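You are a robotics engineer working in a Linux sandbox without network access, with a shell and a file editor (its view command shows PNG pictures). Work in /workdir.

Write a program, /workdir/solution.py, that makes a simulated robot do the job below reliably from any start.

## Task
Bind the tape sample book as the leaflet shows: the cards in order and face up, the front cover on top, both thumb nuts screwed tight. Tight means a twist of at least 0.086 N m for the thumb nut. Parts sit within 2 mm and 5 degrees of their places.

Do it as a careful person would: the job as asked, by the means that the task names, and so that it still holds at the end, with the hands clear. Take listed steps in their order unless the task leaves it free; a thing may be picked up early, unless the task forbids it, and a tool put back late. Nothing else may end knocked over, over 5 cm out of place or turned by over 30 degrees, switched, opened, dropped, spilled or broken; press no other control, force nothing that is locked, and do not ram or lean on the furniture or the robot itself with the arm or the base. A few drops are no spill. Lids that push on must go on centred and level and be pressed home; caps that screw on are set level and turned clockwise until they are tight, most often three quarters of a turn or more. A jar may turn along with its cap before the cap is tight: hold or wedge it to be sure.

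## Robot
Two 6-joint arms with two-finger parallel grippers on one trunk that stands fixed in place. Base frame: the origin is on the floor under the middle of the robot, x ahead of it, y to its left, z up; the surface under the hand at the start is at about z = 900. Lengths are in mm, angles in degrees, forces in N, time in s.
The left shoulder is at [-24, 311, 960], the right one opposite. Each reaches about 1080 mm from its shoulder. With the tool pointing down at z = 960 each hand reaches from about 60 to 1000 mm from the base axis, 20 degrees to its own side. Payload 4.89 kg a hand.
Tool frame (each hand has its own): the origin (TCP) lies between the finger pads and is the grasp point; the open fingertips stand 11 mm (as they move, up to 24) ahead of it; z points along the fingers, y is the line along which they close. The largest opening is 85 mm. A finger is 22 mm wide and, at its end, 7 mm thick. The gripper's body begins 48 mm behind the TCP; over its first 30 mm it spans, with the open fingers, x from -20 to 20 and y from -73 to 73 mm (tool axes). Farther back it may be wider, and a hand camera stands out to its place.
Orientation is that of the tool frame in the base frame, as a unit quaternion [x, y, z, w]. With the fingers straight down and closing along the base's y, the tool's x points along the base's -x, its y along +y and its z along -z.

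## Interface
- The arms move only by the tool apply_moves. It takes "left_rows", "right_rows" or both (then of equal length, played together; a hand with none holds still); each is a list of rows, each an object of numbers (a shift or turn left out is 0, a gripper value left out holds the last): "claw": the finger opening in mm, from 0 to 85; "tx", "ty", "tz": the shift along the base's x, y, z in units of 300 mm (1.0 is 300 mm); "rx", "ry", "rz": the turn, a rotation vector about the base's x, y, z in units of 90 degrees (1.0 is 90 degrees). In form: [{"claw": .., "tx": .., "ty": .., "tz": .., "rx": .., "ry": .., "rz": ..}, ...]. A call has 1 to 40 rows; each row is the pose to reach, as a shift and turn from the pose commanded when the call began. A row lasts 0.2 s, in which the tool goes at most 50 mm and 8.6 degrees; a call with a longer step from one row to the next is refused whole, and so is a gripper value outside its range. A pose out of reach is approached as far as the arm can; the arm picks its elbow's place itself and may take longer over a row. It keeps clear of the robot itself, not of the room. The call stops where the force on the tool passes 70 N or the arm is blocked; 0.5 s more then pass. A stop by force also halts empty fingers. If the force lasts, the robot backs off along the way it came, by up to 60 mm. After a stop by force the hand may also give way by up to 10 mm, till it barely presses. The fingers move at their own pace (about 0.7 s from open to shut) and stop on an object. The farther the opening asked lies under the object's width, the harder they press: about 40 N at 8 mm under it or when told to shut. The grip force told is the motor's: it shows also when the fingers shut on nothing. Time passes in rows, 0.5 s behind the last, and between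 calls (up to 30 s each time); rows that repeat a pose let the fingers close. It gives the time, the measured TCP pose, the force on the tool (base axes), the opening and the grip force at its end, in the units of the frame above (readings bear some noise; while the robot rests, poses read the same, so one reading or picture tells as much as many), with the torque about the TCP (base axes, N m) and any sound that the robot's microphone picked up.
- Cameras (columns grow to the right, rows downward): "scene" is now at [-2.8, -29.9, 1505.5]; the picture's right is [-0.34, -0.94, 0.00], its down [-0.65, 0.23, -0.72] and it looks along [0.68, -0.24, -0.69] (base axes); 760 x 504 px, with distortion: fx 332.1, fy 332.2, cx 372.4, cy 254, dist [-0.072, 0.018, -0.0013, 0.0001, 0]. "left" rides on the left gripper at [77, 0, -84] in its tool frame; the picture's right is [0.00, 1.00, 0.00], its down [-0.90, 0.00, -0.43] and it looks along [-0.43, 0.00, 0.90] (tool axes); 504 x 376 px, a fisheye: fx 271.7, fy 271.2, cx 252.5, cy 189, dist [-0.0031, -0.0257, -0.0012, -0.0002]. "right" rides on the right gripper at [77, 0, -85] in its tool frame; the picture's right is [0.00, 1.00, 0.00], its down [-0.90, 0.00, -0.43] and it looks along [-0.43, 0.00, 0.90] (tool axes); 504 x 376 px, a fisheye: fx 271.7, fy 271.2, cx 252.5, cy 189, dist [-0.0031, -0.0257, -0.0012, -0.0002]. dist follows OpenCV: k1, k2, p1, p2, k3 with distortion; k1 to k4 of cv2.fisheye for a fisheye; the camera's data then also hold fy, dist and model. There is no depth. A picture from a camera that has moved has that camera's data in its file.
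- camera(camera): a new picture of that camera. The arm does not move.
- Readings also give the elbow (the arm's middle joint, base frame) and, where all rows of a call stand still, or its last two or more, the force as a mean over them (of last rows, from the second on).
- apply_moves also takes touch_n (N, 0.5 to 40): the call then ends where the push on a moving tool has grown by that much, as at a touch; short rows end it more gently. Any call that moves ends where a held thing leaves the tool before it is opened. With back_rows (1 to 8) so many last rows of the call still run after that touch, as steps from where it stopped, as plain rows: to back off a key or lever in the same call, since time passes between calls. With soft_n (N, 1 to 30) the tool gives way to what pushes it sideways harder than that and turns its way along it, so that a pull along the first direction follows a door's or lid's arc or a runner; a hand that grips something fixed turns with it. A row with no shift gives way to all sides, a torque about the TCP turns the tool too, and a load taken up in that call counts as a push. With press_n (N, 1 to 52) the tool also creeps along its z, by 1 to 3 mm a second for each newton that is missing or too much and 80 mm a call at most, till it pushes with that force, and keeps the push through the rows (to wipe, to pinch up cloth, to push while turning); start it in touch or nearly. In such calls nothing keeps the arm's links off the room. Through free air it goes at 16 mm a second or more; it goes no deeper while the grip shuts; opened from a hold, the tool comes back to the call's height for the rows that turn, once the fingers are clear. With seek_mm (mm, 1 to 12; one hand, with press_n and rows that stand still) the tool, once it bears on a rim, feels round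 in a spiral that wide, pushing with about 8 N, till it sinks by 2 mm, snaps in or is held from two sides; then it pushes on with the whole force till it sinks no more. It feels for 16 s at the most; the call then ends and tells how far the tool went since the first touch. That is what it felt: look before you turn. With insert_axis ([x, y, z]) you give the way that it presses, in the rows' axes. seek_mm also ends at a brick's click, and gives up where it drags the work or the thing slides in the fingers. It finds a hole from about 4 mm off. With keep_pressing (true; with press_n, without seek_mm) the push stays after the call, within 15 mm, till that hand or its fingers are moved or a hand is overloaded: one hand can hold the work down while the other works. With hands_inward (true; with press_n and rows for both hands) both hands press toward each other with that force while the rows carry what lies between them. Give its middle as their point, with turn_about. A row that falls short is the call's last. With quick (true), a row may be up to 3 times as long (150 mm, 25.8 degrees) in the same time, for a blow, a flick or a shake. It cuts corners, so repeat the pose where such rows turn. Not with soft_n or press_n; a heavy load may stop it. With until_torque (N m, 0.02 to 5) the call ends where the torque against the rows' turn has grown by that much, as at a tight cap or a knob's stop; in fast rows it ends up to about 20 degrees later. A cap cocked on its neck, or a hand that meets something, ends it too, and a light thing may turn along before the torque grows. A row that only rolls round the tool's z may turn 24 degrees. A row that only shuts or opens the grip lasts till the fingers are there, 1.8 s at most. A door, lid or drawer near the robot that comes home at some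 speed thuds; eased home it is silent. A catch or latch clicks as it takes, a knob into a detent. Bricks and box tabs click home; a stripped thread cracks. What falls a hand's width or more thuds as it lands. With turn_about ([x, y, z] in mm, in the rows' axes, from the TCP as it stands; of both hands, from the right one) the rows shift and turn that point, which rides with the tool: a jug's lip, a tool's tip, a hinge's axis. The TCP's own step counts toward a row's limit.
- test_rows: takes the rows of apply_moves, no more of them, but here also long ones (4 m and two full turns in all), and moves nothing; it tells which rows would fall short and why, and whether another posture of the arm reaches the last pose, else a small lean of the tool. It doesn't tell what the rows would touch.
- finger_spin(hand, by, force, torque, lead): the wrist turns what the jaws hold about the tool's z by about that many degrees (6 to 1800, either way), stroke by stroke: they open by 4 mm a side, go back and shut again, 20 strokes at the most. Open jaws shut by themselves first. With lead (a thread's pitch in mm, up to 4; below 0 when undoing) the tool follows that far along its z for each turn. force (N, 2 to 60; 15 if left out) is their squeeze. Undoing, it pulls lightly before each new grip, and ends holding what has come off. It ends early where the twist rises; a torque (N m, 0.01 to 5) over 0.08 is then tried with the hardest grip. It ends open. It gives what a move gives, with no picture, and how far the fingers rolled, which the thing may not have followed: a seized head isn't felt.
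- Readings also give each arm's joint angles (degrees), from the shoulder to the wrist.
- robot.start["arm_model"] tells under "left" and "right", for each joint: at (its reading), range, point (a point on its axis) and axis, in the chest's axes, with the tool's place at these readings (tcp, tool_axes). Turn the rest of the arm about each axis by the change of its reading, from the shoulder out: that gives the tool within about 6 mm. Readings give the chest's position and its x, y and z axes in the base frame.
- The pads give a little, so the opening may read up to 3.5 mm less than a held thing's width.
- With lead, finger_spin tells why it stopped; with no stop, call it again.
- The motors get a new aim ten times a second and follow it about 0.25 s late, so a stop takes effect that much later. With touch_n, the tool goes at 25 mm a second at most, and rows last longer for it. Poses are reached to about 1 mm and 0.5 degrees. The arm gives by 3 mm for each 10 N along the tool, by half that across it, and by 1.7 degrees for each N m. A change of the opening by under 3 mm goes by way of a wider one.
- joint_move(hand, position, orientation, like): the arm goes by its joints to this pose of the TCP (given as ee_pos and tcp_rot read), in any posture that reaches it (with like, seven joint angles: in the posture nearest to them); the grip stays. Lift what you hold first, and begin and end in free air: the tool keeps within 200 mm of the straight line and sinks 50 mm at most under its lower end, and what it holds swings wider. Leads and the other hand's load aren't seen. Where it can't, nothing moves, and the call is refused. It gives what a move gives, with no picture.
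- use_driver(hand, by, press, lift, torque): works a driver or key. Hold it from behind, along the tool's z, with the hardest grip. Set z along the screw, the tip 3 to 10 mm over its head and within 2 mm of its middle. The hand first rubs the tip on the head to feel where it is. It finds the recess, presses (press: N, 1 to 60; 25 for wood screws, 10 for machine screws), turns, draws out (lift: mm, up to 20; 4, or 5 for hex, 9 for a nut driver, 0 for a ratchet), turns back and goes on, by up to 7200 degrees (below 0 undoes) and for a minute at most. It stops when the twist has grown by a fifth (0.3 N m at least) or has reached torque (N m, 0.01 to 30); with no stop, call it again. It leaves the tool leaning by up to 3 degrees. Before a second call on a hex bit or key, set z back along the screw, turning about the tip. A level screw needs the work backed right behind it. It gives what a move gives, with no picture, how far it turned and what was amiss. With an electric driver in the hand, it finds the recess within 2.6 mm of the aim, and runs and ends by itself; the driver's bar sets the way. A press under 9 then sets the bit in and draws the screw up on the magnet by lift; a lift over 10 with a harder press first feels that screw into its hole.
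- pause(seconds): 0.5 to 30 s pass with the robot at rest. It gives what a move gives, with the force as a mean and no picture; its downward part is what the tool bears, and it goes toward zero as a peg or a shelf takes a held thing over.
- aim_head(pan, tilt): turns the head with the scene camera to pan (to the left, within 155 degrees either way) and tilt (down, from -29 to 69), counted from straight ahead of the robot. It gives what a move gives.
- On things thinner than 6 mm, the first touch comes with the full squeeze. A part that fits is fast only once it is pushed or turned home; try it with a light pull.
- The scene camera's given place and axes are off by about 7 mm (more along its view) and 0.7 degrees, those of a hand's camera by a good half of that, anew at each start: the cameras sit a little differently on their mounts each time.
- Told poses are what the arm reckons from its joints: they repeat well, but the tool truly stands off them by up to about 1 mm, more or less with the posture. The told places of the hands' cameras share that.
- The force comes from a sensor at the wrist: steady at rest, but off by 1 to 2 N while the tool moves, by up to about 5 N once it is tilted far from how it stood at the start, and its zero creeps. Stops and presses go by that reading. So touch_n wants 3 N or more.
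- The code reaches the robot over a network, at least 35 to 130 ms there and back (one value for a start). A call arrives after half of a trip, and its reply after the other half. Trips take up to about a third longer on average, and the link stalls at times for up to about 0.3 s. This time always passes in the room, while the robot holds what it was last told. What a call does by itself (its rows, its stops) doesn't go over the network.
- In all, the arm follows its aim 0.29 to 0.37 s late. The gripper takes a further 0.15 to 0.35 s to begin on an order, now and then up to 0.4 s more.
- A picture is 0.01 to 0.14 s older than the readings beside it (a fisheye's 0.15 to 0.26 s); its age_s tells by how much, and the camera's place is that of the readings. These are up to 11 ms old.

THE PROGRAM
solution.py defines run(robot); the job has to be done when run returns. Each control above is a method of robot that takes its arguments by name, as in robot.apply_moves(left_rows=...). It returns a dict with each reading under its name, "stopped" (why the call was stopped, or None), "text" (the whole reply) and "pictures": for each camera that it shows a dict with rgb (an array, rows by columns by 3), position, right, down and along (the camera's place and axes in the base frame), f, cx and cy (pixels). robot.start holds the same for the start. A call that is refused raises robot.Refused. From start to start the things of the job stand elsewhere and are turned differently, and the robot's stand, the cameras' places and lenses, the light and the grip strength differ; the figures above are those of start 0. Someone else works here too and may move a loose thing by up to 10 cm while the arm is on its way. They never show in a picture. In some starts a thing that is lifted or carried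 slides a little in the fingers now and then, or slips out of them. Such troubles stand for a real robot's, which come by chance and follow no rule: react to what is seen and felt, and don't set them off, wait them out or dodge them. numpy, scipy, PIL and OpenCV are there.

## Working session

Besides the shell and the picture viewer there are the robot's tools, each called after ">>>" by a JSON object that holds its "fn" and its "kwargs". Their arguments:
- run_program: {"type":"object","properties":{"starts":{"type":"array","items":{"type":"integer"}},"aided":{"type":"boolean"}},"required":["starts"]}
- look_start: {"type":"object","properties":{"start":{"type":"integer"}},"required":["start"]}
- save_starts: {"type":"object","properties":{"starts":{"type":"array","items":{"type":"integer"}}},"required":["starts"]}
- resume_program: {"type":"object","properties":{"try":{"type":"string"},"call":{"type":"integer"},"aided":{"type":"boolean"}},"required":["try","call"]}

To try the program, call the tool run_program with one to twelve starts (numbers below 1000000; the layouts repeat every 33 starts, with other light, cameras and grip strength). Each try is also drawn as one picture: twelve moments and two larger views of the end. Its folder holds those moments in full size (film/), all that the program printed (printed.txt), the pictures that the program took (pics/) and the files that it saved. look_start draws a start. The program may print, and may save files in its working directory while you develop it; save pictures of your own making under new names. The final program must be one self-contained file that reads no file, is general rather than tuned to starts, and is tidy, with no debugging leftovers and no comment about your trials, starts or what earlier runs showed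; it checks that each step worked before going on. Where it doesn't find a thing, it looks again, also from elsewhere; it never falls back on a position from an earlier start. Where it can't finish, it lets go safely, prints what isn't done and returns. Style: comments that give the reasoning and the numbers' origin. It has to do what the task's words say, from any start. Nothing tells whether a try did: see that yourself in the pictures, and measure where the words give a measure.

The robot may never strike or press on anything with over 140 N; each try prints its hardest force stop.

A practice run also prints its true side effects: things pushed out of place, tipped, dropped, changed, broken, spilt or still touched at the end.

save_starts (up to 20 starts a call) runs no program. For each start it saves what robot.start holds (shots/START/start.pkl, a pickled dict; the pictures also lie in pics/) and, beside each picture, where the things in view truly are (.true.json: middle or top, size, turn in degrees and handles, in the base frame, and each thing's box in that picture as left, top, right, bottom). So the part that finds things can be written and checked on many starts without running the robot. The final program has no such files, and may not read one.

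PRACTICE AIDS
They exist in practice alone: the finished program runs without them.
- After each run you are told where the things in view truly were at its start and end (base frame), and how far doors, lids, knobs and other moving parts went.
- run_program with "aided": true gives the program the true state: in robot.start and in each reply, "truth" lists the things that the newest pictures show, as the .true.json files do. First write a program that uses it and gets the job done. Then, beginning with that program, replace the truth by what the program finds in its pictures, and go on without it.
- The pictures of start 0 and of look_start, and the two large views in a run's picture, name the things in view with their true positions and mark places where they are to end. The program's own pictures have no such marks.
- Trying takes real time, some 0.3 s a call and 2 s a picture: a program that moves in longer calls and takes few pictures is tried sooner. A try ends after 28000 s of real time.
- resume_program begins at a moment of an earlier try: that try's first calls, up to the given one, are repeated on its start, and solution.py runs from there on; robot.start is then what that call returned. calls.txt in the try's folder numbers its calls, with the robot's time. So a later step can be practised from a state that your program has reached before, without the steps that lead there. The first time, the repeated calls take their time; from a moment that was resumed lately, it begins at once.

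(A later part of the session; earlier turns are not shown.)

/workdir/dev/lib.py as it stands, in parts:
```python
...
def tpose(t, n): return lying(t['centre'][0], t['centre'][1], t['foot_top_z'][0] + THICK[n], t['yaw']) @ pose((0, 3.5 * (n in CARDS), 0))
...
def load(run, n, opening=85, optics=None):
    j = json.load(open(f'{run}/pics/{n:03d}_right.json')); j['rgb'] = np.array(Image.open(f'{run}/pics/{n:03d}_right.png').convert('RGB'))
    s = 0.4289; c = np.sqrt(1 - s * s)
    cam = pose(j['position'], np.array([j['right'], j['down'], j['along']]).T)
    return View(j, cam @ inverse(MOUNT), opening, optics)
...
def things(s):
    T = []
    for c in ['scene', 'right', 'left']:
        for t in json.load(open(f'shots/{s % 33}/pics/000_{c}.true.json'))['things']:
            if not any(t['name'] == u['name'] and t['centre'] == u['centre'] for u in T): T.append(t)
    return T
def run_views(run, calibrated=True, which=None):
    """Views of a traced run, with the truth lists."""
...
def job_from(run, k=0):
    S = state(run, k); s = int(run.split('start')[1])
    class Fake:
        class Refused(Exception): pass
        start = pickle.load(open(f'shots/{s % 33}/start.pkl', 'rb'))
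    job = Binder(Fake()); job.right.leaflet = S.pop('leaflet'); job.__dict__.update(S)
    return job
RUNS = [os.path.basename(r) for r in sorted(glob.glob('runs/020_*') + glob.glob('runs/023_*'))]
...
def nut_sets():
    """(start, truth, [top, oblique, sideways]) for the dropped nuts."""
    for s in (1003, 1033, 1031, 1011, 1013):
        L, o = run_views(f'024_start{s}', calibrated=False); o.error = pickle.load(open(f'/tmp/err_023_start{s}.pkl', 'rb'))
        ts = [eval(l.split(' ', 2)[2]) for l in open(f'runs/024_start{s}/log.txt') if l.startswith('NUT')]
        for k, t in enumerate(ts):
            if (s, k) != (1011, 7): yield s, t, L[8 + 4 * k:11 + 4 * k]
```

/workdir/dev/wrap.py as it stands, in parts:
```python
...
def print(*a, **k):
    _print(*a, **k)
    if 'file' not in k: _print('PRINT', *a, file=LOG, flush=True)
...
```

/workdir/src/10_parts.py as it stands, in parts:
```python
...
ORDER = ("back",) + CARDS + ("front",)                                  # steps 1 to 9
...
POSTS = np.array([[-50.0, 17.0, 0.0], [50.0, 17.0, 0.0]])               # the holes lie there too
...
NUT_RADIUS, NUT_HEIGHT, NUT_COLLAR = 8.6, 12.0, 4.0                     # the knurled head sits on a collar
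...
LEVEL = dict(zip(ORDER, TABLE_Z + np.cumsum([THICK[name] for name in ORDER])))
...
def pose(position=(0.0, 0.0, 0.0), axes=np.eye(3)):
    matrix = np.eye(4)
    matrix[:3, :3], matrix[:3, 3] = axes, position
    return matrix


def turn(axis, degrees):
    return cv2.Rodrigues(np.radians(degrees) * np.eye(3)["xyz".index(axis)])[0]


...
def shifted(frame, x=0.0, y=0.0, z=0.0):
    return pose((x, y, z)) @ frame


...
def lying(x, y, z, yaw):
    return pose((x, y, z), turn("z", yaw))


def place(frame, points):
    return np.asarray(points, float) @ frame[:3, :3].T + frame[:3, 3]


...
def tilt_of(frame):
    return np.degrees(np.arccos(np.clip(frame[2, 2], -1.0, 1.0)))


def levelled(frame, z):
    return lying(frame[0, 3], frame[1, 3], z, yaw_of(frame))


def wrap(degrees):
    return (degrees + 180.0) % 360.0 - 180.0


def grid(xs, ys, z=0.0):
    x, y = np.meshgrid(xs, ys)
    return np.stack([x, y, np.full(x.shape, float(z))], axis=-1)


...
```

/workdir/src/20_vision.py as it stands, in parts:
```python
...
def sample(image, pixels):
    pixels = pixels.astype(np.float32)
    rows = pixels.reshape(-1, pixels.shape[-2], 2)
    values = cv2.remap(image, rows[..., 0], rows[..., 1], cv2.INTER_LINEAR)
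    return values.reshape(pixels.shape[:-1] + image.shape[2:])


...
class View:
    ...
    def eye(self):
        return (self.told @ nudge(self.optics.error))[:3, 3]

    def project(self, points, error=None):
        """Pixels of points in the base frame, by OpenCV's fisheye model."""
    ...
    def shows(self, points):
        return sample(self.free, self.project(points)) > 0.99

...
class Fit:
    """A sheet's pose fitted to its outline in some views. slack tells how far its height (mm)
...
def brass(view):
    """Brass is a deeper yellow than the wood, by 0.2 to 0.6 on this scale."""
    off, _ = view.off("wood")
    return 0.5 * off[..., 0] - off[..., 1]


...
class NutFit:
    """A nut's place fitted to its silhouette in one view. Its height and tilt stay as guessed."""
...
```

View /tmp/v.png

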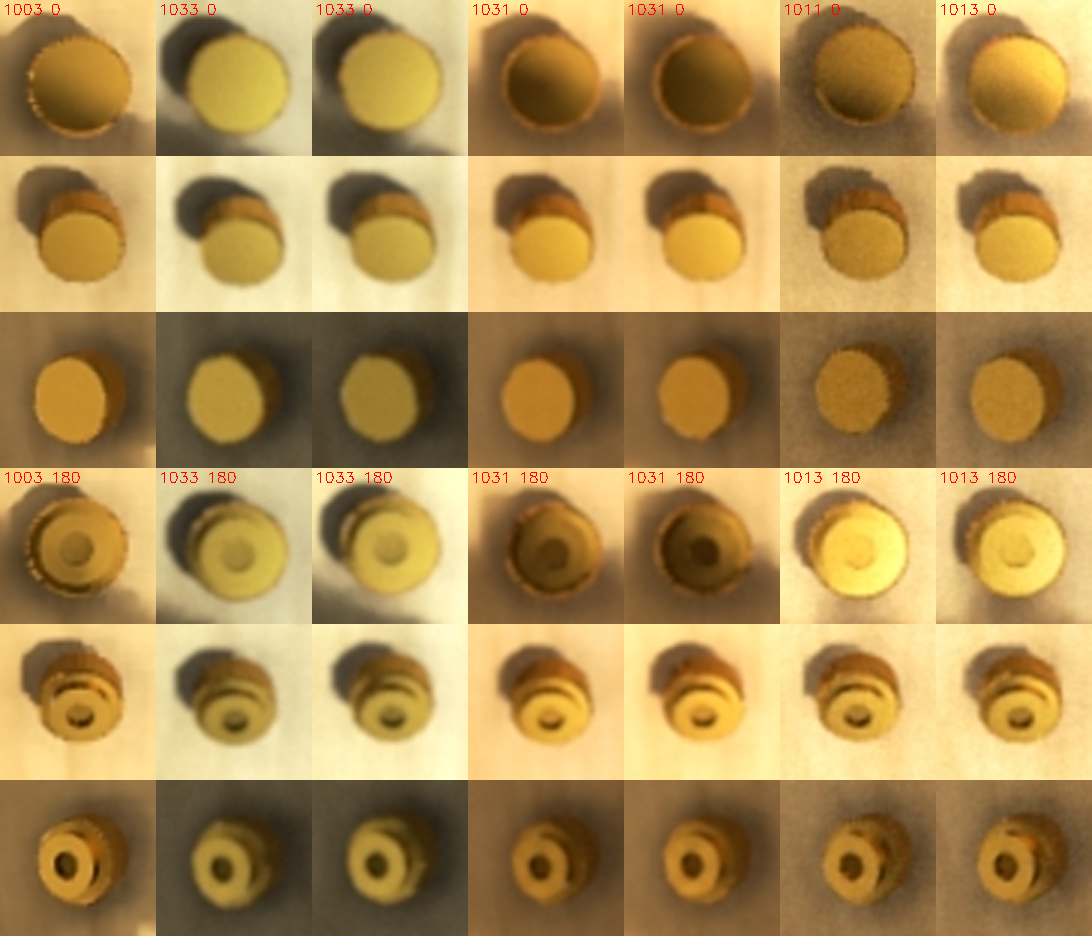

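```bash
cd /workdir; cat > /tmp/ns.py <<'E'
exec(open('/workdir/dev/lib.py').read())
def nut_rims(count=24):
    """The head's and the collar's two rims each, in the nut's frame."""
    ring = np.array([turn("z", a)[:, 0] for a in np.arange(count) * 360 / count])
    return [np.vstack([r * ring + (0, 0, z) for z in zs]) for r, zs in ((NUT_RADIUS, (NUT_COLLAR, NUT_HEIGHT)), (5.5, (0.0, NUT_COLLAR)))]
RIMS=nut_rims()
def resting(x,y,z,tilt,az):
    axes=turn('z',az)@turn('y',tilt); f=pose((x,y,0)-axes[:,2]*6.0,axes)
    return shifted(f,z=z-place(f,np.vstack(RIMS))[:,2].min())
STATES=[(0,0),(180,0)]+[(t,a) for t in (50,90) for a in range(0,360,15)]
def nut_state(views,x,y,z,th=0.35):
    spots=grid(np.arange(-14,14.1,0.5),np.arange(-14,14.1,0.5)); out=[]
    pre=[]
    for v in views:
        c=v.project(np.array((x,y,z+6.0))); corner=c.round().astype(int)-60
        px=grid(np.arange(121),np.arange(121))[...,:2]+corner
        b=sample(brass(v),px); level=max(np.percentile(b[45:76,45:76],80),0.15)
        gain=np.clip((b/level-th)/0.2,-1,1)*sample(v.free,px)
        pre.append((corner,gain.astype(np.float32),v.project(spots+(x,y,z+6.0))-c+60,(np.linalg.norm(v.eye()-(x,y,z))/v.focal[0])**2))
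    for t,a in STATES:
        f=resting(x,y,z,t,a); total=0
        for v,(corner,gain,at,area) in zip(views,pre):
            m=np.zeros((121*4,121*4),np.uint8)
            for part in RIMS: cv2.fillConvexPoly(m,cv2.convexHull(((v.project(place(f,part))-corner)*4+1.5).round().astype(np.int32)),255)
            m=cv2.resize(m,(121,121),interpolation=cv2.INTER_AREA).astype(np.float32)/255
            total=total+sample(cv2.filter2D(gain,-1,m,borderType=cv2.BORDER_CONSTANT),at)*area
        i=np.unravel_index(total.argmax(),total.shape); out.append((total[i]/len(views),t,a,*(spots[i][:2]+(x,y))))
    return out
def rough(v,x,y,z):
    g=grid(np.arange(-5,5.1,0.5),np.arange(-5,5.1,0.5)).reshape(-1,3); g=g[np.linalg.norm(g,axis=1)<5]
    l=sample(v.logs[...,1],v.project(g+(x,y,z+12))[None])[0]; A=np.c_[g[:,:2],np.ones(len(g))]
    return (l-A@np.linalg.lstsq(A,l,rcond=None)[0]).std()
if __name__=='__main__':
  import time
  rng=np.random.default_rng(0)
  for s,t,V in nut_sets():
    c=np.array(t['centre']); g=c[:2]+rng.uniform(-4,4,2); line=[]
    for sub in ((0,1),(1,2),(0,1,2)):
        t0=time.time(); o=nut_state([V[i] for i in sub],*g,900.0)
        best={k:max(x for x in o if x[1]%180==k) for k in (0,50,90)}; b=max(o); second=sorted(x[0] for x in best.values())[-2]
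        line.append('%s %3d az%3d sc %.0f m %2.0f e %.1f'%('ok ' if abs(wrap(2*(b[1]-t['tilt'])))<20 else 'BAD',b[1],b[2],b[0],b[0]-second,np.linalg.norm(np.array(b[3:])-c[:2])))
    print(s,'tilt %3.0f'%(t['tilt']),' | '.join(line),np.array([rough(v,*b[3:],900)*100 for v in V]).round(0))
E
python3 /tmp/ns.py
```

```text
1003 tilt   0 ok    0 az  0 sc 248 m 13 e 0.2 | ok    0 az  0 sc 246 m  3 e 0.7 | ok    0 az  0 sc 246 m 10 e 0.2 [5. 0. 1.]
1003 tilt 180 ok  180 az  0 sc 240 m 29 e 0.2 | ok  180 az  0 sc 240 m 23 e 0.4 | ok  180 az  0 sc 237 m 30 e 0.2 [12. 24. 40.]
1003 tilt  90 ok   90 az255 sc 190 m 47 e 0.9 | ok   90 az255 sc 209 m 28 e 0.9 | ok   90 az255 sc 204 m 37 e 0.9 [17. 23. 14.]
1003 tilt  90 ok   90 az270 sc 189 m 46 e 0.2 | ok   90 az270 sc 199 m 22 e 0.4 | ok   90 az270 sc 198 m 32 e 0.2 [14. 10. 15.]
1003 tilt  90 ok   90 az270 sc 187 m 50 e 1.0 | ok   90 az270 sc 196 m 29 e 1.0 | ok   90 az270 sc 194 m 38 e 1.0 [13. 11. 15.]
1003 tilt  90 ok   90 az270 sc 187 m 38 e 0.7 | ok   90 az270 sc 208 m 22 e 0.7 | ok   90 az270 sc 203 m 29 e 0.7 [16. 10. 14.]
1003 tilt  90 ok   90 az270 sc 191 m 46 e 0.8 | ok   90 az270 sc 207 m 24 e 0.8 | ok   90 az270 sc 205 m 33 e 0.8 [14. 12. 18.]
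1003 tilt  90 ok   90 az270 sc 195 m 44 e 1.1 | ok   90 az270 sc 212 m 28 e 1.1 | ok   90 az270 sc 207 m 34 e 1.1 [14. 11. 17.]
1003 tilt  90 ok   90 az285 sc 197 m 43 e 0.8 | ok   90 az285 sc 215 m 24 e 0.8 | ok   90 az285 sc 208 m 33 e 0.8 [19. 10. 12.]
1033 tilt  90 ok   90 az270 sc 175 m 48 e 1.0 | ok   90 az270 sc 180 m 27 e 1.0 | ok   90 az270 sc 181 m 36 e 0.6 [14. 14. 10.]
1033 tilt   0 ok    0 az  0 sc 245 m  9 e 0.9 | ok    0 az  0 sc 241 m  1 e 0.9 | ok    0 az  0 sc 247 m  7 e 0.9 [1. 1. 1.]
1033 tilt 180 ok  180 az  0 sc 228 m 26 e 0.9 | ok  180 az  0 sc 221 m 10 e 0.9 | ok  180 az  0 sc 221 m 17 e 0.9 [11. 22. 32.]
1033 tilt   0 ok    0 az  0 sc 258 m 10 e 0.1 | ok    0 az  0 sc 243 m  1 e 0.1 | ok    0 az  0 sc 250 m  6 e 0.1 [1. 1. 0.]
1033 tilt   0 ok    0 az  0 sc 253 m  9 e 0.6 | BAD  90 az150 sc 236 m  1 e 1.2 | ok    0 az  0 sc 242 m  5 e 0.5 [1. 0. 0.]
1033 tilt 180 ok  180 az  0 sc 246 m 26 e 0.2 | ok  180 az  0 sc 227 m  7 e 0.3 | ok  180 az  0 sc 229 m 14 e 0.3 [13. 23. 35.]
1033 tilt 180 ok  180 az  0 sc 238 m 28 e 0.1 | ok  180 az  0 sc 218 m  8 e 0.6 | ok  180 az  0 sc 223 m 18 e 0.4 [13. 22. 32.]
1033 tilt 180 ok  180 az  0 sc 227 m 28 e 0.6 | ok  180 az  0 sc 213 m 13 e 0.6 | ok  180 az  0 sc 220 m 21 e 0.6 [13. 22. 32.]
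1033 tilt   0 ok    0 az  0 sc 249 m 12 e 0.5 | ok    0 az  0 sc 246 m  4 e 0.5 | ok    0 az  0 sc 249 m  8 e 0.5 [1. 1. 1.]
1031 tilt   0 BAD  90 az315 sc 183 m  0 e 2.4 | BAD  90 az150 sc 215 m  3 e 1.1 | BAD  90 az330 sc 186 m  3 e 2.0 [4. 0. 1.]
1031 tilt 180 ok  180 az  0 sc 207 m 23 e 1.4 | ok  180 az  0 sc 186 m  5 e 1.3 | ok  180 az  0 sc 186 m 12 e 1.4 [13. 22. 29.]
1031 tilt 180 ok  180 az  0 sc 150 m  4 e 0.8 | ok  180 az  0 sc 203 m  2 e 0.8 | ok  180 az  0 sc 158 m  4 e 0.8 [20. 24. 30.]
1031 tilt   0 ok  180 az  0 sc 203 m 11 e 0.8 | BAD  90 az330 sc 220 m  4 e 2.1 | ok    0 az  0 sc 200 m  3 e 0.3 [5. 1. 1.]
1031 tilt  49 ok   50 az  0 sc 216 m 20 e 0.4 | ok   50 az345 sc 195 m 11 e 0.6 | ok   50 az345 sc 209 m 20 e 0.6 [15. 15. 10.]
1031 tilt   0 BAD  90 az330 sc 171 m  1 e 2.2 | BAD  90 az165 sc 217 m  3 e 1.0 | BAD  90 az315 sc 180 m  4 e 1.9 [4. 1. 1.]
1031 tilt   0 BAD  90 az330 sc 170 m  2 e 2.1 | BAD  90 az150 sc 215 m  5 e 1.3 | BAD  90 az315 sc 177 m  6 e 2.3 [3. 1. 1.]
1031 tilt   0 ok    0 az  0 sc 207 m 12 e 1.4 | BAD  90 az165 sc 228 m  4 e 1.2 | ok    0 az  0 sc 205 m  5 e 1.4 [5. 0. 1.]
1031 tilt 180 ok  180 az  0 sc 209 m 18 e 0.5 | ok  180 az  0 sc 208 m  5 e 0.7 | ok  180 az  0 sc 203 m 15 e 0.5 [21. 22. 30.]
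1011 tilt  90 ok   90 az285 sc 189 m 43 e 1.5 | ok   90 az285 sc 203 m 23 e 1.2 | ok   90 az285 sc 196 m 32 e 1.2 [20. 14. 15.]
1011 tilt  90 ok   90 az285 sc 194 m 49 e 0.5 | ok   90 az285 sc 191 m 20 e 0.5 | ok   90 az285 sc 191 m 35 e 0.5 [23. 14. 11.]
1011 tilt  90 ok   90 az285 sc 195 m 44 e 1.1 | ok   90 az285 sc 204 m 23 e 1.1 | ok   90 az285 sc 201 m 32 e 1.1 [25. 14. 13.]
1011 tilt  90 ok   90 az270 sc 195 m 51 e 1.8 | ok   90 az270 sc 188 m 26 e 1.8 | ok   90 az270 sc 190 m 38 e 1.8 [24. 19. 12.]
1011 tilt   0 ok    0 az  0 sc 224 m  5 e 1.7 | ok    0 az  0 sc 232 m  0 e 1.7 | ok    0 az  0 sc 223 m  6 e 1.7 [5. 1. 1.]
1011 tilt   0 ok    0 az  0 sc 257 m 11 e 1.2 | BAD  90 az150 sc 232 m  1 e 0.2 | ok    0 az  0 sc 241 m  6 e 1.2 [2. 1. 1.]
1011 tilt  90 ok   90 az 45 sc 127 m 30 e 0.9 | ok   90 az 45 sc 105 m 17 e 1.0 | ok   90 az 45 sc 135 m 32 e 0.9 [26. 43. 11.]
1011 tilt  90 ok   90 az330 sc 137 m 23 e 1.0 | ok   90 az330 sc 195 m  6 e 1.0 | ok   90 az330 sc 152 m 20 e 1.0 [37. 19. 11.]
1013 tilt   0 ok  180 az  0 sc 232 m 20 e 1.4 | ok  180 az  0 sc 228 m  4 e 1.6 | ok  180 az  0 sc 222 m 11 e 1.1 [4. 1. 1.]
1013 tilt 180 ok  180 az  0 sc 230 m 30 e 0.1 | ok  180 az  0 sc 220 m 28 e 0.5 | ok  180 az  0 sc 221 m 33 e 0.1 [ 9. 26. 30.]
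1013 tilt 180 ok  180 az  0 sc 223 m 32 e 1.0 | ok  180 az  0 sc 225 m 24 e 0.9 | ok  180 az  0 sc 221 m 33 e 0.6 [ 9. 26. 30.]
1013 tilt 180 ok  180 az  0 sc 229 m 32 e 0.7 | ok  180 az  0 sc 216 m 20 e 0.7 | ok  180 az  0 sc 221 m 30 e 0.7 [ 8. 25. 37.]
1013 tilt  90 ok   90 az240 sc 164 m 39 e 0.4 | ok   90 az240 sc 171 m 21 e 0.2 | ok   90 az240 sc 175 m 30 e 0.2 [33. 29. 14.]
1013 tilt  90 ok   90 az270 sc 179 m 47 e 0.7 | ok   90 az270 sc 193 m 23 e 1.1 | ok   90 az270 sc 189 m 35 e 1.1 [27. 20. 13.]
1013 tilt  90 ok   90 az270 sc 178 m 50 e 0.4 | ok   90 az270 sc 194 m 25 e 0.4 | ok   90 az270 sc 190 m 35 e 0.4 [28. 22. 14.]
1013 tilt  90 ok   90 az270 sc 176 m 53 e 0.8 | ok   90 az270 sc 185 m 23 e 0.9 | ok   90 az270 sc 182 m 35 e 0.9 [27. 20. 12.]
1013 tilt 180 ok  180 az  0 sc 225 m 31 e 0.7 | ok  180 az  0 sc 222 m 24 e 0.2 | ok  180 az  0 sc 217 m 33 e 0.7 [ 7. 26. 35.]
```

```bash
cd /workdir; cat > /tmp/v.py <<'E'
exec(open('/workdir/dev/lib.py').read())
L,o=run_views('020_start27'); R=pickle.load(open('runs/020_start27/views.pkl','rb'))
idx=[i for i,d in enumerate(R) if 'survey' in d['who'] and 'pick_nut' in d['who']][:4]
job=job_from('020_start27',0)
ims=[]
for i in idx:
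    v=L[i]; im=v.rgb.copy()
    for p in v.project(job.rails): cv2.circle(im,tuple(int(c) for c in p),1,(255,0,0),-1)
    ims.append(im)
Image.fromarray(np.vstack([np.hstack(ims[:2]),np.hstack(ims[2:])])).save('/tmp/v.png')
print([ (t['name'],t['centre'],t.get('size')) for t in things(27) if 'card' not in t['name'] or 'rest' in t['name']])
E
python3 /tmp/v.py
```

```text
[('back cover', [641.0, -393.0, 918.0], [150.0, 52.0, 37.0]), ('front cover', [817.0, -304.0, 916.0], [150.0, 52.0, 4.0]), ('thumb nut', [604.0, -203.0, 906.0], [18.0, 18.0, 12.0]), ('thumb nut', [610.0, -315.0, 906.0], [18.0, 18.0, 12.0]), ('card rest', [413.0, -358.0, 907.0], [114.0, 330.0, 14.0]), ('sample book leaflet', [611.0, -650.0, 1033.0], [420.0, 193.0, 265.0]), ('top drawer', [500.0, -375.0, 779.0], None)]
```

View /tmp/v.png

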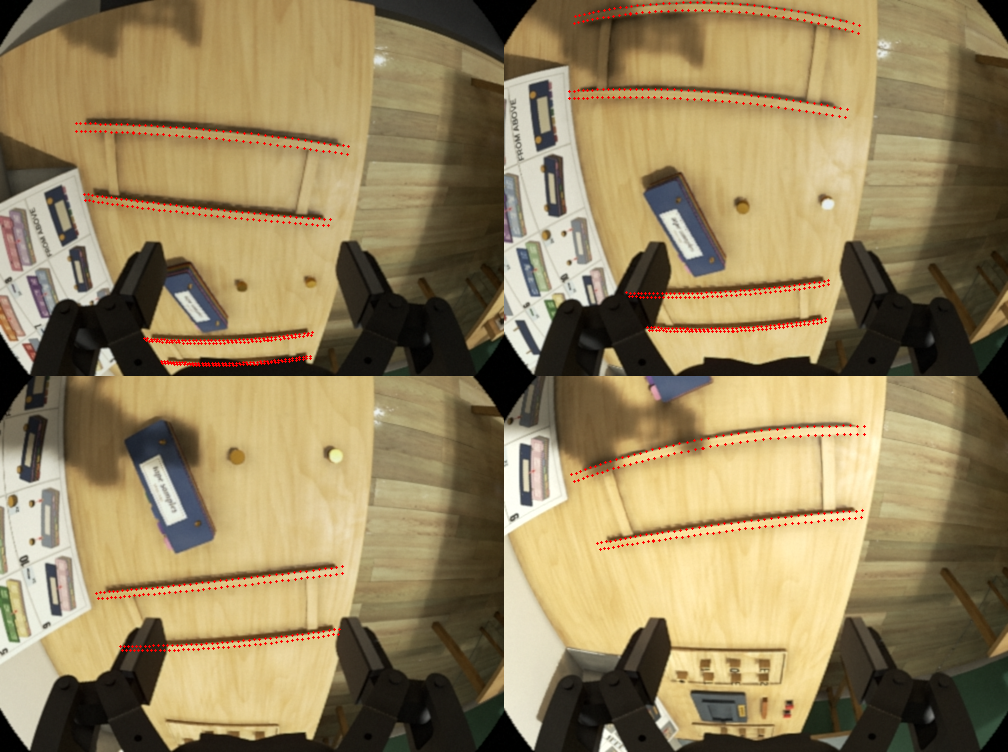

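```bash
cd /workdir; awk '/STEP tighten 0/,0' runs/020_start2/log.txt | grep -vE "Fit|TRUE|camera|travel" | cut -c1-210 | head -64
```

```text
STEP tighten 0
271 t660 R apply lower<straddle<tighten<_p [680.3, -360.7, 957.5] F [-0.4, -0.2, 0.3] Mz 0.01 w 31.7 j -7.0 -97.1  
272 t664 L apply move<hold_book<tighten<_p [554.9, -211.3, 1074.0] F [0.3, -0.6, -0.6] Mz 0.0 w 0.0 j 42.5 -9.3  
273 t666 L apply move<hold_book<tighten<_p [607.2, -256.7, 975.5] F [0.4, 0.4, -0.8] Mz -0.06 w 0.0 j 42.4 -9.4  
274 t668 L apply move<hold_book<tighten<_p [607.0, -257.4, 962.9] F [0.2, -0.4, -0.1] Mz 0.0 w 0.0 j 42.4 -9.4  
275 t670 L apply lower<hold_book<tighten<_p [606.6, -257.3, 956.7] F [0.3, -0.8, 0.7] Mz 0.02 w 0.0 j 42.3 -9.9 STOP stopped in row 12 (left hand): the force on the tool changed by as much as was asked; the com
276 t672 L apply lower<hold_book<tighten<_p [606.5, -257.2, 956.7] F [0.5, -1.0, 0.5] Mz 0.03 w 0.0 j 42.3 -9.9 STOP stopped in row 5 (left hand): the force on the tool changed by as much as was asked; the comm
277 t674 L apply press<hold_book<tighten<_p [606.3, -257.0, 956.4] F [-3.5, 2.8, 15.6] Mz 0.02 w 0.0 j 42.3 -9.9  
278 t682 R finge spin<tighten<_p [681.0, -362.3, 958.3] F [-0.2, -0.4, -0.1] Mz 0.01 w 26.4 j -7.2 22.8  [('fingers rolled', 120.0), ('strokes', 2)]
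279 t687 R apply move<tighten<_p [679.8, -361.0, 957.9] F [-0.3, -0.4, 0.3] Mz 0.0 w 32.4 j -7.1 -97.2  
280 t695 R finge spin<tighten<_p [680.8, -361.8, 957.6] F [-0.3, -0.2, 0.4] Mz 0.0 w 26.4 j -7.1 22.7  [('fingers rolled', 120.0), ('strokes', 2)]
281 t699 R apply move<tighten<_p [680.2, -360.9, 958.0] F [-0.6, -0.4, -0.2] Mz 0.01 w 32.4 j -7.1 -97.1  
282 t724 R finge spin<tighten<_p [679.1, -361.6, 958.4] F [-0.7, -0.6, -0.4] Mz 0.0 w 26.4 j -7.0 29.4 STOP the twist at the wrist rose to the torque asked for [('fingers rolled', 90.0), ('strokes', 4)]
283 t728 R apply move<tighten<_p [680.8, -361.5, 957.7] F [-0.4, -0.6, 0.1] Mz 0.0 w 32.4 j -7.1 -96.7  
284 t729 R pause rest<measure_twist<tighten<_p [680.8, -361.5, 957.7] F [-0.5, -0.8, 0.0] Mz 0.01 w 32.4 j -7.1 -96.7  
285 t731 R apply set_claw<measure_twist<tighten<_p [680.1, -361.4, 958.1] F [-2.8, 0.2, 2.1] Mz 0.0 w 17.5 j -7.0 -96.7  
286 t732 R apply measure_twist<tighten<_p [680.1, -361.5, 958.1] F [-2.8, 0.2, 2.4] Mz 0.17 w 17.5 j -7.0 -96.3  
287 t733 R apply measure_twist<tighten<_p [680.2, -361.6, 958.1] F [-2.8, 0.0, 2.2] Mz 0.17 w 17.5 j -7.1 -95.1  
288 t734 R apply measure_twist<tighten<_p [680.3, -361.5, 958.0] F [-3.7, -1.9, 2.4] Mz 0.17 w 17.5 j -7.0 -93.9  
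289 t735 R apply measure_twist<tighten<_p [680.4, -361.6, 958.0] F [-3.8, -2.3, 2.0] Mz 0.16 w 17.5 j -7.0 -93.0  
290 t736 R apply measure_twist<tighten<_p [680.4, -361.4, 958.0] F [-4.4, -1.4, 1.7] Mz 0.15 w 17.5 j -6.9 -92.2  
291 t737 R apply measure_twist<tighten<_p [680.5, -361.3, 958.0] F [-3.8, -1.5, 1.9] Mz 0.16 w 17.5 j -7.1 -91.0  
292 t738 R apply measure_twist<tighten<_p [680.5, -361.5, 958.0] F [-3.0, 0.3, 1.8] Mz 0.13 w 17.5 j -7.1 -89.7  
293 t739 R pause rest<measure_twist<tighten<_p [680.5, -361.5, 958.0] F [-3.0, 0.2, 1.8] Mz 0.11 w 17.5 j -7.1 -89.6  
294 t741 R apply set_claw<measure_twist<tighten<_p [681.4, -360.6, 957.3] F [-0.2, -0.7, -0.3] Mz 0.0 w 32.4 j -6.9 -89.5  
295 t742 R pause rest<let_go<tighten<_p [681.4, -360.6, 957.3] F [-0.2, -0.9, -0.3] Mz 0.0 w 32.4 j -6.9 -89.5  
296 t743 L apply move<rise<lift_left_hand<let_go [606.8, -257.5, 976.2] F [0.1, -0.7, -0.3] Mz 0.01 w 0.0 j 42.3 -9.9  
297 t745 L apply move<lift_left_hand<let_go<tighten [555.5, -210.9, 1074.5] F [-0.6, -0.2, -1.2] Mz 0.02 w 0.0 j 42.4 -9.8  
298 t749 L apply move<lift_left_hand<let_go<tighten [350.1, 329.2, 1180.0] F [0.4, 0.1, 0.5] Mz -0.01 w 0.0 j -8.8 -8.7  
299 t750 R apply set_claw<let_go<tighten<_p [681.6, -361.0, 957.0] F [-0.3, -0.3, 0.0] Mz 0.0 w 46.3 j -7.0 -89.5  
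300 t752 R apply move<rise<let_go<tighten [681.8, -361.2, 976.7] F [-0.2, -0.3, 0.0] Mz -0.01 w 46.3 j -7.0 -89.5  
PRINT Nut 1 bears a twist of 0.10 N m.
309 t771 R apply lower<straddle<tighten<_p [680.5, -361.8, 958.0] F [-0.1, -0.3, 0.0] Mz 0.0 w 31.9 j -6.9 -97.0  
310 t775 L apply move<hold_book<tighten<_p [556.5, -211.2, 1074.0] F [-0.3, 0.0, -0.7] Mz 0.0 w 0.0 j 42.3 -9.8  
311 t777 L apply move<hold_book<tighten<_p [608.1, -257.2, 975.2] F [0.1, 0.5, 0.0] Mz -0.05 w 0.0 j 42.2 -9.9  
312 t779 L apply move<hold_book<tighten<_p [608.1, -256.9, 962.4] F [0.3, -0.3, -0.6] Mz 0.01 w 0.0 j 42.2 -9.9  
313 t782 L apply lower<hold_book<tighten<_p [607.6, -257.5, 956.7] F [0.1, 0.1, 0.7] Mz -0.02 w 0.0 j 42.2 -10.4 STOP stopped in row 11 (left hand): the force on the tool changed by as much as was asked; the co
314 t783 L apply lower<hold_book<tighten<_p [607.6, -257.4, 956.7] F [-0.2, -0.5, 0.2] Mz 0.01 w 0.0 j 42.2 -10.1 STOP stopped in row 5 (left hand): the force on the tool changed by as much as was asked; the co
315 t785 L apply press<hold_book<tighten<_p [607.3, -257.2, 956.4] F [-0.8, 1.1, 15.4] Mz 0.0 w 0.0 j 42.2 -10.1  
316 t798 R finge spin<tighten<_p [679.7, -361.3, 959.2] F [0.4, -0.2, -0.2] Mz 0.0 w 26.4 j -6.8 -74.0 STOP the twist at the wrist rose to the torque asked for [('fingers rolled', 1.0), ('strokes', 2)]
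317 t800 R apply move<tighten<_p [680.7, -361.3, 957.4] F [-0.1, -0.5, -0.6] Mz 0.0 w 32.4 j -6.9 -96.8  
318 t801 R pause rest<measure_twist<tighten<_p [680.6, -361.2, 957.5] F [0.2, -0.3, -0.5] Mz 0.0 w 32.4 j -6.9 -96.7  
319 t803 R apply set_claw<measure_twist<tighten<_p [681.1, -361.3, 957.8] F [-1.1, 0.4, -0.6] Mz -0.02 w 17.3 j -6.9 -96.7  
320 t804 R apply measure_twist<tighten<_p [681.1, -361.2, 957.8] F [0.4, -0.8, 1.7] Mz 0.19 w 17.3 j -6.9 -96.1  
321 t805 R pause rest<measure_twist<tighten<_p [681.1, -361.2, 957.8] F [0.6, -1.3, 1.9] Mz 0.18 w 17.3 j -6.9 -96.0  
322 t806 R apply set_claw<measure_twist<tighten<_p [680.8, -361.1, 957.1] F [-0.1, -0.1, -0.1] Mz 0.01 w 32.4 j -6.9 -96.0  
323 t808 R pause rest<let_go<tighten<_p [680.8, -361.1, 957.1] F [-0.2, -0.1, 0.2] Mz 0.0 w 32.4 j -6.9 -96.0  
324 t809 L apply move<rise<lift_left_hand<let_go [607.8, -257.7, 976.4] F [-0.8, -0.1, -0.8] Mz 0.01 w 0.0 j 42.2 -10.1  
325 t811 L apply move<lift_left_hand<let_go<tighten [556.4, -211.5, 1074.7] F [0.4, 0.0, -0.9] Mz -0.04 w 0.0 j 42.3 -10.0  
326 t815 L apply move<lift_left_hand<let_go<tighten [350.4, 329.2, 1179.7] F [0.2, 0.3, 0.9] Mz -0.01 w 0.0 j -8.5 -8.5  
327 t816 R apply set_claw<let_go<tighten<_p [681.1, -361.3, 956.9] F [-0.3, -0.4, -0.2] Mz 0.01 w 46.3 j -6.9 -96.0  
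328 t818 R apply move<rise<let_go<tighten [681.0, -362.1, 976.7] F [-0.1, -0.8, -0.1] Mz -0.01 w 46.3 j -7.0 -96.1  
PRINT Nut 1 bears a twist of 0.18 N m.
STEP tighten 1
335 t832 R apply lower<slide_book<tighten<_p [655.3, -315.9, 921.2] F [-0.3, -0.7, -0.3] Mz 0.0 w 76.3 j -2.9 38.6  
336 t833 R apply set_claw<slide_book<tighten<_p [655.3, -316.1, 921.4] F [-0.2, -1.2, 1.3] Mz 0.02 w 58.8 j -3.0 38.6  
337 t836 R apply move<slide_book<tighten<_p [655.5, -315.2, 921.2] F [-0.5, -1.1, -0.2] Mz 0.01 w 58.8 j -2.9 9.1  
338 t838 R apply set_claw<slide_book<tighten<_p [655.6, -315.2, 921.2] F [-0.6, -0.8, 0.0] Mz 0.0 w 76.1 j -2.9 9.1  
348 t852 R apply lower<straddle<tighten<_p [602.5, -324.1, 958.0] F [0.2, -0.3, 0.2] Mz 0.01 w 31.7 j -4.2 -94.2  
349 t856 L apply move<hold_book<tighten<_p [670.3, -172.9, 1086.2] F [-0.9, -0.1, -0.7] Mz 0.03 w 0.0 j 27.8 -104.8  
350 t858 L apply move<hold_book<tighten<_p [712.3, -236.1, 1072.3] F [0.0, -0.6, -1.5] Mz -0.01 w 0.0 j 29.4 -119.0  
351 t860 L apply move<hold_book<tighten<_p [716.0, -305.2, 975.1] F [-0.4, 0.0, -0.9] Mz 0.01 w 0.0 j 33.3 -114.8  
352 t861 L apply move<hold_book<tighten<_p [716.0, -305.2, 962.3] F [-0.6, -0.6, -0.1] Mz 0.04 w 0.0 j 33.3 -114.8  
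353 t864 L apply lower<hold_book<tighten<_p [715.8, -305.0, 955.3] F [-0.3, -0.5, -0.3] Mz -0.01 w 0.0 j 33.3 -114.8 STOP stopped in row 13 (left hand): the force on the tool changed by as much as was asked; th
```

```bash
cd /workdir; cat > /tmp/pe.py <<'E'
exec(open('/workdir/dev/lib.py').read())
def pe(view, frame):
    out=[]
    for foot in place(frame, POSTS):
        axis = foot+np.outer(np.arange(4.0,7.6,0.5),(0,0,1)) if frame[2,3]>920 else foot+np.outer(np.arange(6.0,16,1),(0,0,1))
        aside = np.cross(foot - view.eye(), (0, 0, 1)); aside *= 5.0 / (np.linalg.norm(aside) + 1e-9)
        middle, left, right = (sample(view.logs, view.project(axis + s * aside)) for s in (0, -1, 1))
        odd = np.minimum(np.linalg.norm(middle - left, axis=1), np.linalg.norm(middle - right, axis=1))
        out.append(np.median(odd) if view.shows(axis).all() else np.nan)
    return out
on,off={},{}
for r in RUNS[:12]:
    L,o=run_views(r); R=pickle.load(open(f'runs/{r}/views.pkl','rb'))
    for i,d in enumerate(R):
        if 'close_look' not in d['who']: continue
        T={t['name'].split()[0]:t for t in d['truth']}; v=None
        for n in ORDER[1:]:
            if n not in T or T[n]['tilt']>1: continue
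            f=tpose(T[n],n)
            if np.linalg.norm(f[:2,3]-d['p'][:2])>45: continue
            bound=abs(f[2,3]-LEVEL[n])<1.5 and 'back' in T and np.linalg.norm(np.array(T['back']['centre'][:2])-f[:2,3])<3
            if bound and any(m in T and np.linalg.norm(np.array(T[m]['centre'][:2])-f[:2,3])<30 and T[m]['centre'][2]>T[n]['centre'][2] for m in ORDER[1:]+('thumb',)): continue
            v=v or L[i]; fit=Fit([v],n,f,slack=(5.,4.),reach=7.0)
            if fit.good: (on if bound else off).setdefault(n,[]).append((*pe(v,levelled(fit.frame,f[2,3])),fit.frame[2,3]-f[2,3],tilt_of(fit.frame),fit.share))
for n in ORDER[1:]:
    for nm,D in (('on ',on),('off',off)):
        a=np.array(D.get(n,[[np.nan]*5])); print(n,nm,len(a),'post',np.nanpercentile(np.nanmax(a[:,:2],1),[0,10,50,90,100]),'dz',np.percentile(a[:,2],[0,50,100]),'tilt',np.percentile(a[:,3],[50,100]),'share',a[:,4].min().round(2))
E
python3 /tmp/pe.py 2>/dev/null
```

```text
red on  22 post [0.59 0.88 1.26 1.37 1.39] dz [-0.77 -0.24  3.69] tilt [0.27 1.69] share 0.85
red off 20 post [0.23 0.3  0.45 0.68 0.89] dz [-1.1  -0.36  3.97] tilt [0.19 0.91] share 0.68
orange on  25 post [0.01 0.46 1.16 1.49 1.53] dz [-0.91 -0.19  0.26] tilt [0.42 1.07] share 0.59
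orange off 11 post [0.32 0.33 0.44 0.78 0.94] dz [-0.95 -0.15  0.8 ] tilt [0.32 0.64] share 0.99
yellow on  19 post [0.41 0.71 1.55 1.75 1.98] dz [-0.7  -0.43  0.35] tilt [0.41 1.51] share 0.95
yellow off 15 post [0.2  0.35 0.62 1.08 1.21] dz [-1.13 -0.29  0.94] tilt [0.32 1.24] share 0.99
green on  14 post [0.83 0.9  1.2  1.47 1.59] dz [-0.71 -0.03  0.59] tilt [0.42 1.3 ] share 0.95
green off 7 post [0.04 0.17 0.36 0.49 0.52] dz [-0.6  -0.2   0.49] tilt [0.45 0.94] share 1.0
blue on  14 post [1.31 1.36 1.61 1.79 1.99] dz [-0.4   0.03  0.38] tilt [0.33 0.99] share 0.97
blue off 7 post [0.27 0.32 0.45 0.64 0.7 ] dz [-0.57 -0.06  0.39] tilt [0.12 0.19] share 1.0
purple on  17 post [1.08 1.12 1.44 1.89 2.07] dz [-0.93 -0.25  0.24] tilt [0.41 0.83] share 0.87
purple off 7 post [0.22 0.3  0.5  0.62 0.68] dz [-0.41 -0.13  0.03] tilt [0.2  0.46] share 0.98
pink on  12 post [0.74 0.79 1.86 2.21 2.43] dz [-0.84 -0.59 -0.12] tilt [0.57 0.78] share 0.98
pink off 7 post [0.27 0.33 0.63 0.91 0.98] dz [-1.13 -0.26  0.62] tilt [0.54 1.12] share 1.0
front on  81 post [0.06 0.09 0.98 1.27 1.94] dz [-0.66  0.14  1.4 ] tilt [0.59 3.74] share 0.61
front off 7 post [0.21 0.33 0.6  0.69 0.69] dz [-0.3  -0.04  0.45] tilt [0.22 0.86] share 0.92
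```

```bash
cd /workdir; cat > /tmp/bl.py <<'E'
exec(open('/workdir/dev/lib.py').read())
for r in RUNS:
    fs=sorted(glob.glob(f'runs/{r}/pics/*_right.png'))[:40]
    a=np.array([(np.array(Image.open(f).convert('RGB'))[20:230,80:420,1]>=252).mean() for f in fs])
    print(r[4:],len(a),np.percentile(a,[10,50,75,90,100]),end=' | ' if RUNS.index(r)%2==0 else '\n')
E
python3 /tmp/bl.py; cat > /tmp/up.py <<'E'
exec(open('/tmp/ns.py').read().split("if __name__")[0])
rng=np.random.default_rng(0)
for s,t,V in nut_sets():
    c=np.array(t['centre']); g=lying(*(c[:2]+rng.uniform(-3,3,2)),900,0)
    F=[NutFit(v,g,5.0) for v in V[:2]]
    print(s,'%3.0f'%t['tilt'],*['%s %.2f e%.1f r%2.0f |'%('good' if f.good else 'no  ',f.share,np.linalg.norm(f.frame[:2,3]-c[:2]),100*rough(V[1],*f.frame[:3,3])) for f in F],'d %.1f'%np.linalg.norm(F[0].frame[:2,3]-F[1].frame[:2,3]))
E
python3 /tmp/up.py | sort -k2,2n
```

```text
start1 23 [0.   0.   0.01 0.03 0.09] | start2 40 [0.   0.   0.   0.03 0.09]
start24 40 [0.   0.   0.   0.01 0.11] | start25 22 [0.13 0.35 0.42 0.51 0.55]
start27 40 [0.   0.   0.   0.   0.01] | start29 22 [0.06 0.21 0.33 0.5  0.67]
start3 40 [0.   0.   0.03 0.04 0.11] | start30 26 [0.   0.   0.01 0.02 0.14]
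start32 40 [0.   0.   0.01 0.02 0.08] | start5 40 [0.   0.   0.01 0.03 0.09]
start7 40 [0.   0.   0.01 0.07 0.16] | start8 40 [0.01 0.07 0.13 0.18 0.24]
start1001 19 [0.   0.   0.   0.   0.01] | start1003 19 [0.   0.03 0.14 0.25 0.51]
start1011 19 [0. 0. 0. 0. 0.] | start1013 19 [0.   0.06 0.19 0.31 0.46]
start1015 19 [0.   0.01 0.13 0.18 0.47] | start1018 19 [0.03 0.1  0.29 0.42 0.46]
start1019 18 [0.   0.   0.   0.02 0.05] | start1020 19 [0.   0.   0.   0.02 0.02]
start1028 19 [0.   0.09 0.23 0.32 0.34] | start1029 19 [0.   0.   0.   0.01 0.02]
start1031 19 [0.   0.06 0.12 0.19 0.42] | start1033 19 [0.   0.04 0.2  0.3  0.43]
1003   0 good 1.00 e0.5 r 0 | good 1.00 e0.5 r 0 | d 1.0
1011   0 good 1.00 e0.8 r 1 | good 1.00 e1.3 r 1 | d 0.5
1011   0 good 1.00 e1.5 r 1 | good 1.00 e2.0 r 1 | d 0.5
1013   0 good 1.00 e0.8 r 1 | good 1.00 e1.1 r 1 | d 1.6
1031   0 good 1.00 e0.3 r 1 | good 1.00 e0.8 r 1 | d 0.8
1031   0 good 1.00 e0.4 r 0 | good 1.00 e1.1 r 1 | d 1.4
1031   0 good 1.00 e0.8 r 0 | good 1.00 e0.9 r 0 | d 0.9
1031   0 good 1.00 e0.8 r 1 | good 1.00 e0.8 r 1 | d 0.7
1031   0 good 1.00 e1.0 r 0 | good 1.00 e1.0 r 0 | d 1.0
1033   0 good 0.97 e0.4 r 1 | good 1.00 e0.8 r 1 | d 0.8
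1033   0 good 0.98 e0.6 r 1 | good 1.00 e0.7 r 1 | d 1.0
1033   0 good 1.00 e0.5 r 0 | good 1.00 e0.1 r 0 | d 0.7
1033   0 good 1.00 e0.5 r 1 | good 1.00 e0.9 r 1 | d 0.9
1031  49 good 0.97 e0.8 r14 | good 0.85 e0.2 r15 | d 0.9
1003  90 good 0.62 e1.8 r14 | good 0.83 e0.6 r10 | d 1.9
1003  90 no   0.55 e1.8 r14 | good 0.85 e0.6 r 9 | d 1.5
1003  90 no   0.58 e1.8 r12 | good 0.85 e0.7 r 8 | d 1.2
1003  90 no   0.58 e2.6 r15 | good 0.85 e1.3 r 8 | d 1.7
1003  90 no   0.60 e1.7 r10 | good 0.77 e1.0 r 7 | d 0.7
1003  90 no   0.60 e1.9 r21 | good 0.85 e0.5 r22 | d 1.8
1003  90 no   0.60 e2.3 r14 | good 0.80 e1.1 r10 | d 1.1
1011  90 good 0.62 e1.5 r42 | good 0.73 e0.5 r42 | d 1.0
1011  90 good 0.68 e1.9 r12 | good 0.95 e0.2 r17 | d 2.1
1011  90 no   0.53 e1.0 r 9 | good 0.82 e0.8 r 9 | d 0.3
1011  90 no   0.55 e1.3 r14 | good 0.80 e0.6 r13 | d 0.7
1011  90 no   0.55 e1.5 r 9 | good 0.82 e1.1 r 8 | d 0.5
1011  90 no   0.58 e1.6 r 8 | good 0.73 e1.6 r 9 | d 0.5
1013  90 good 0.62 e1.8 r18 | good 0.88 e0.3 r17 | d 1.6
1013  90 good 0.73 e0.3 r16 | good 0.83 e1.0 r15 | d 0.8
1013  90 good 0.75 e0.6 r20 | good 0.83 e0.7 r20 | d 0.0
1013  90 good 0.75 e0.9 r30 | good 0.72 e0.5 r30 | d 0.4
1033  90 good 0.67 e1.8 r17 | good 0.82 e1.2 r16 | d 1.9
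1003 180 good 1.00 e0.6 r24 | good 1.00 e2.8 r22 | d 2.3
1013 180 good 1.00 e0.2 r26 | good 1.00 e2.4 r24 | d 2.2
1013 180 good 1.00 e0.3 r26 | good 1.00 e2.4 r26 | d 2.5
1013 180 good 1.00 e0.5 r25 | good 1.00 e2.3 r24 | d 2.6
1013 180 good 1.00 e0.5 r26 | good 1.00 e2.6 r24 | d 2.5
1031 180 good 1.00 e0.1 r23 | good 1.00 e1.8 r22 | d 2.0
1031 180 good 1.00 e0.3 r21 | good 1.00 e2.3 r21 | d 2.1
1031 180 good 1.00 e1.1 r22 | good 1.00 e1.9 r21 | d 2.1
1033 180 good 0.95 e0.6 r22 | good 0.98 e2.6 r23 | d 2.0
1033 180 good 0.97 e0.3 r21 | good 1.00 e1.9 r22 | d 2.1
1033 180 good 0.97 e0.6 r21 | good 1.00 e2.5 r22 | d 2.0
1033 180 good 0.98 e0.2 r20 | good 1.00 e1.6 r22 | d 1.7
```

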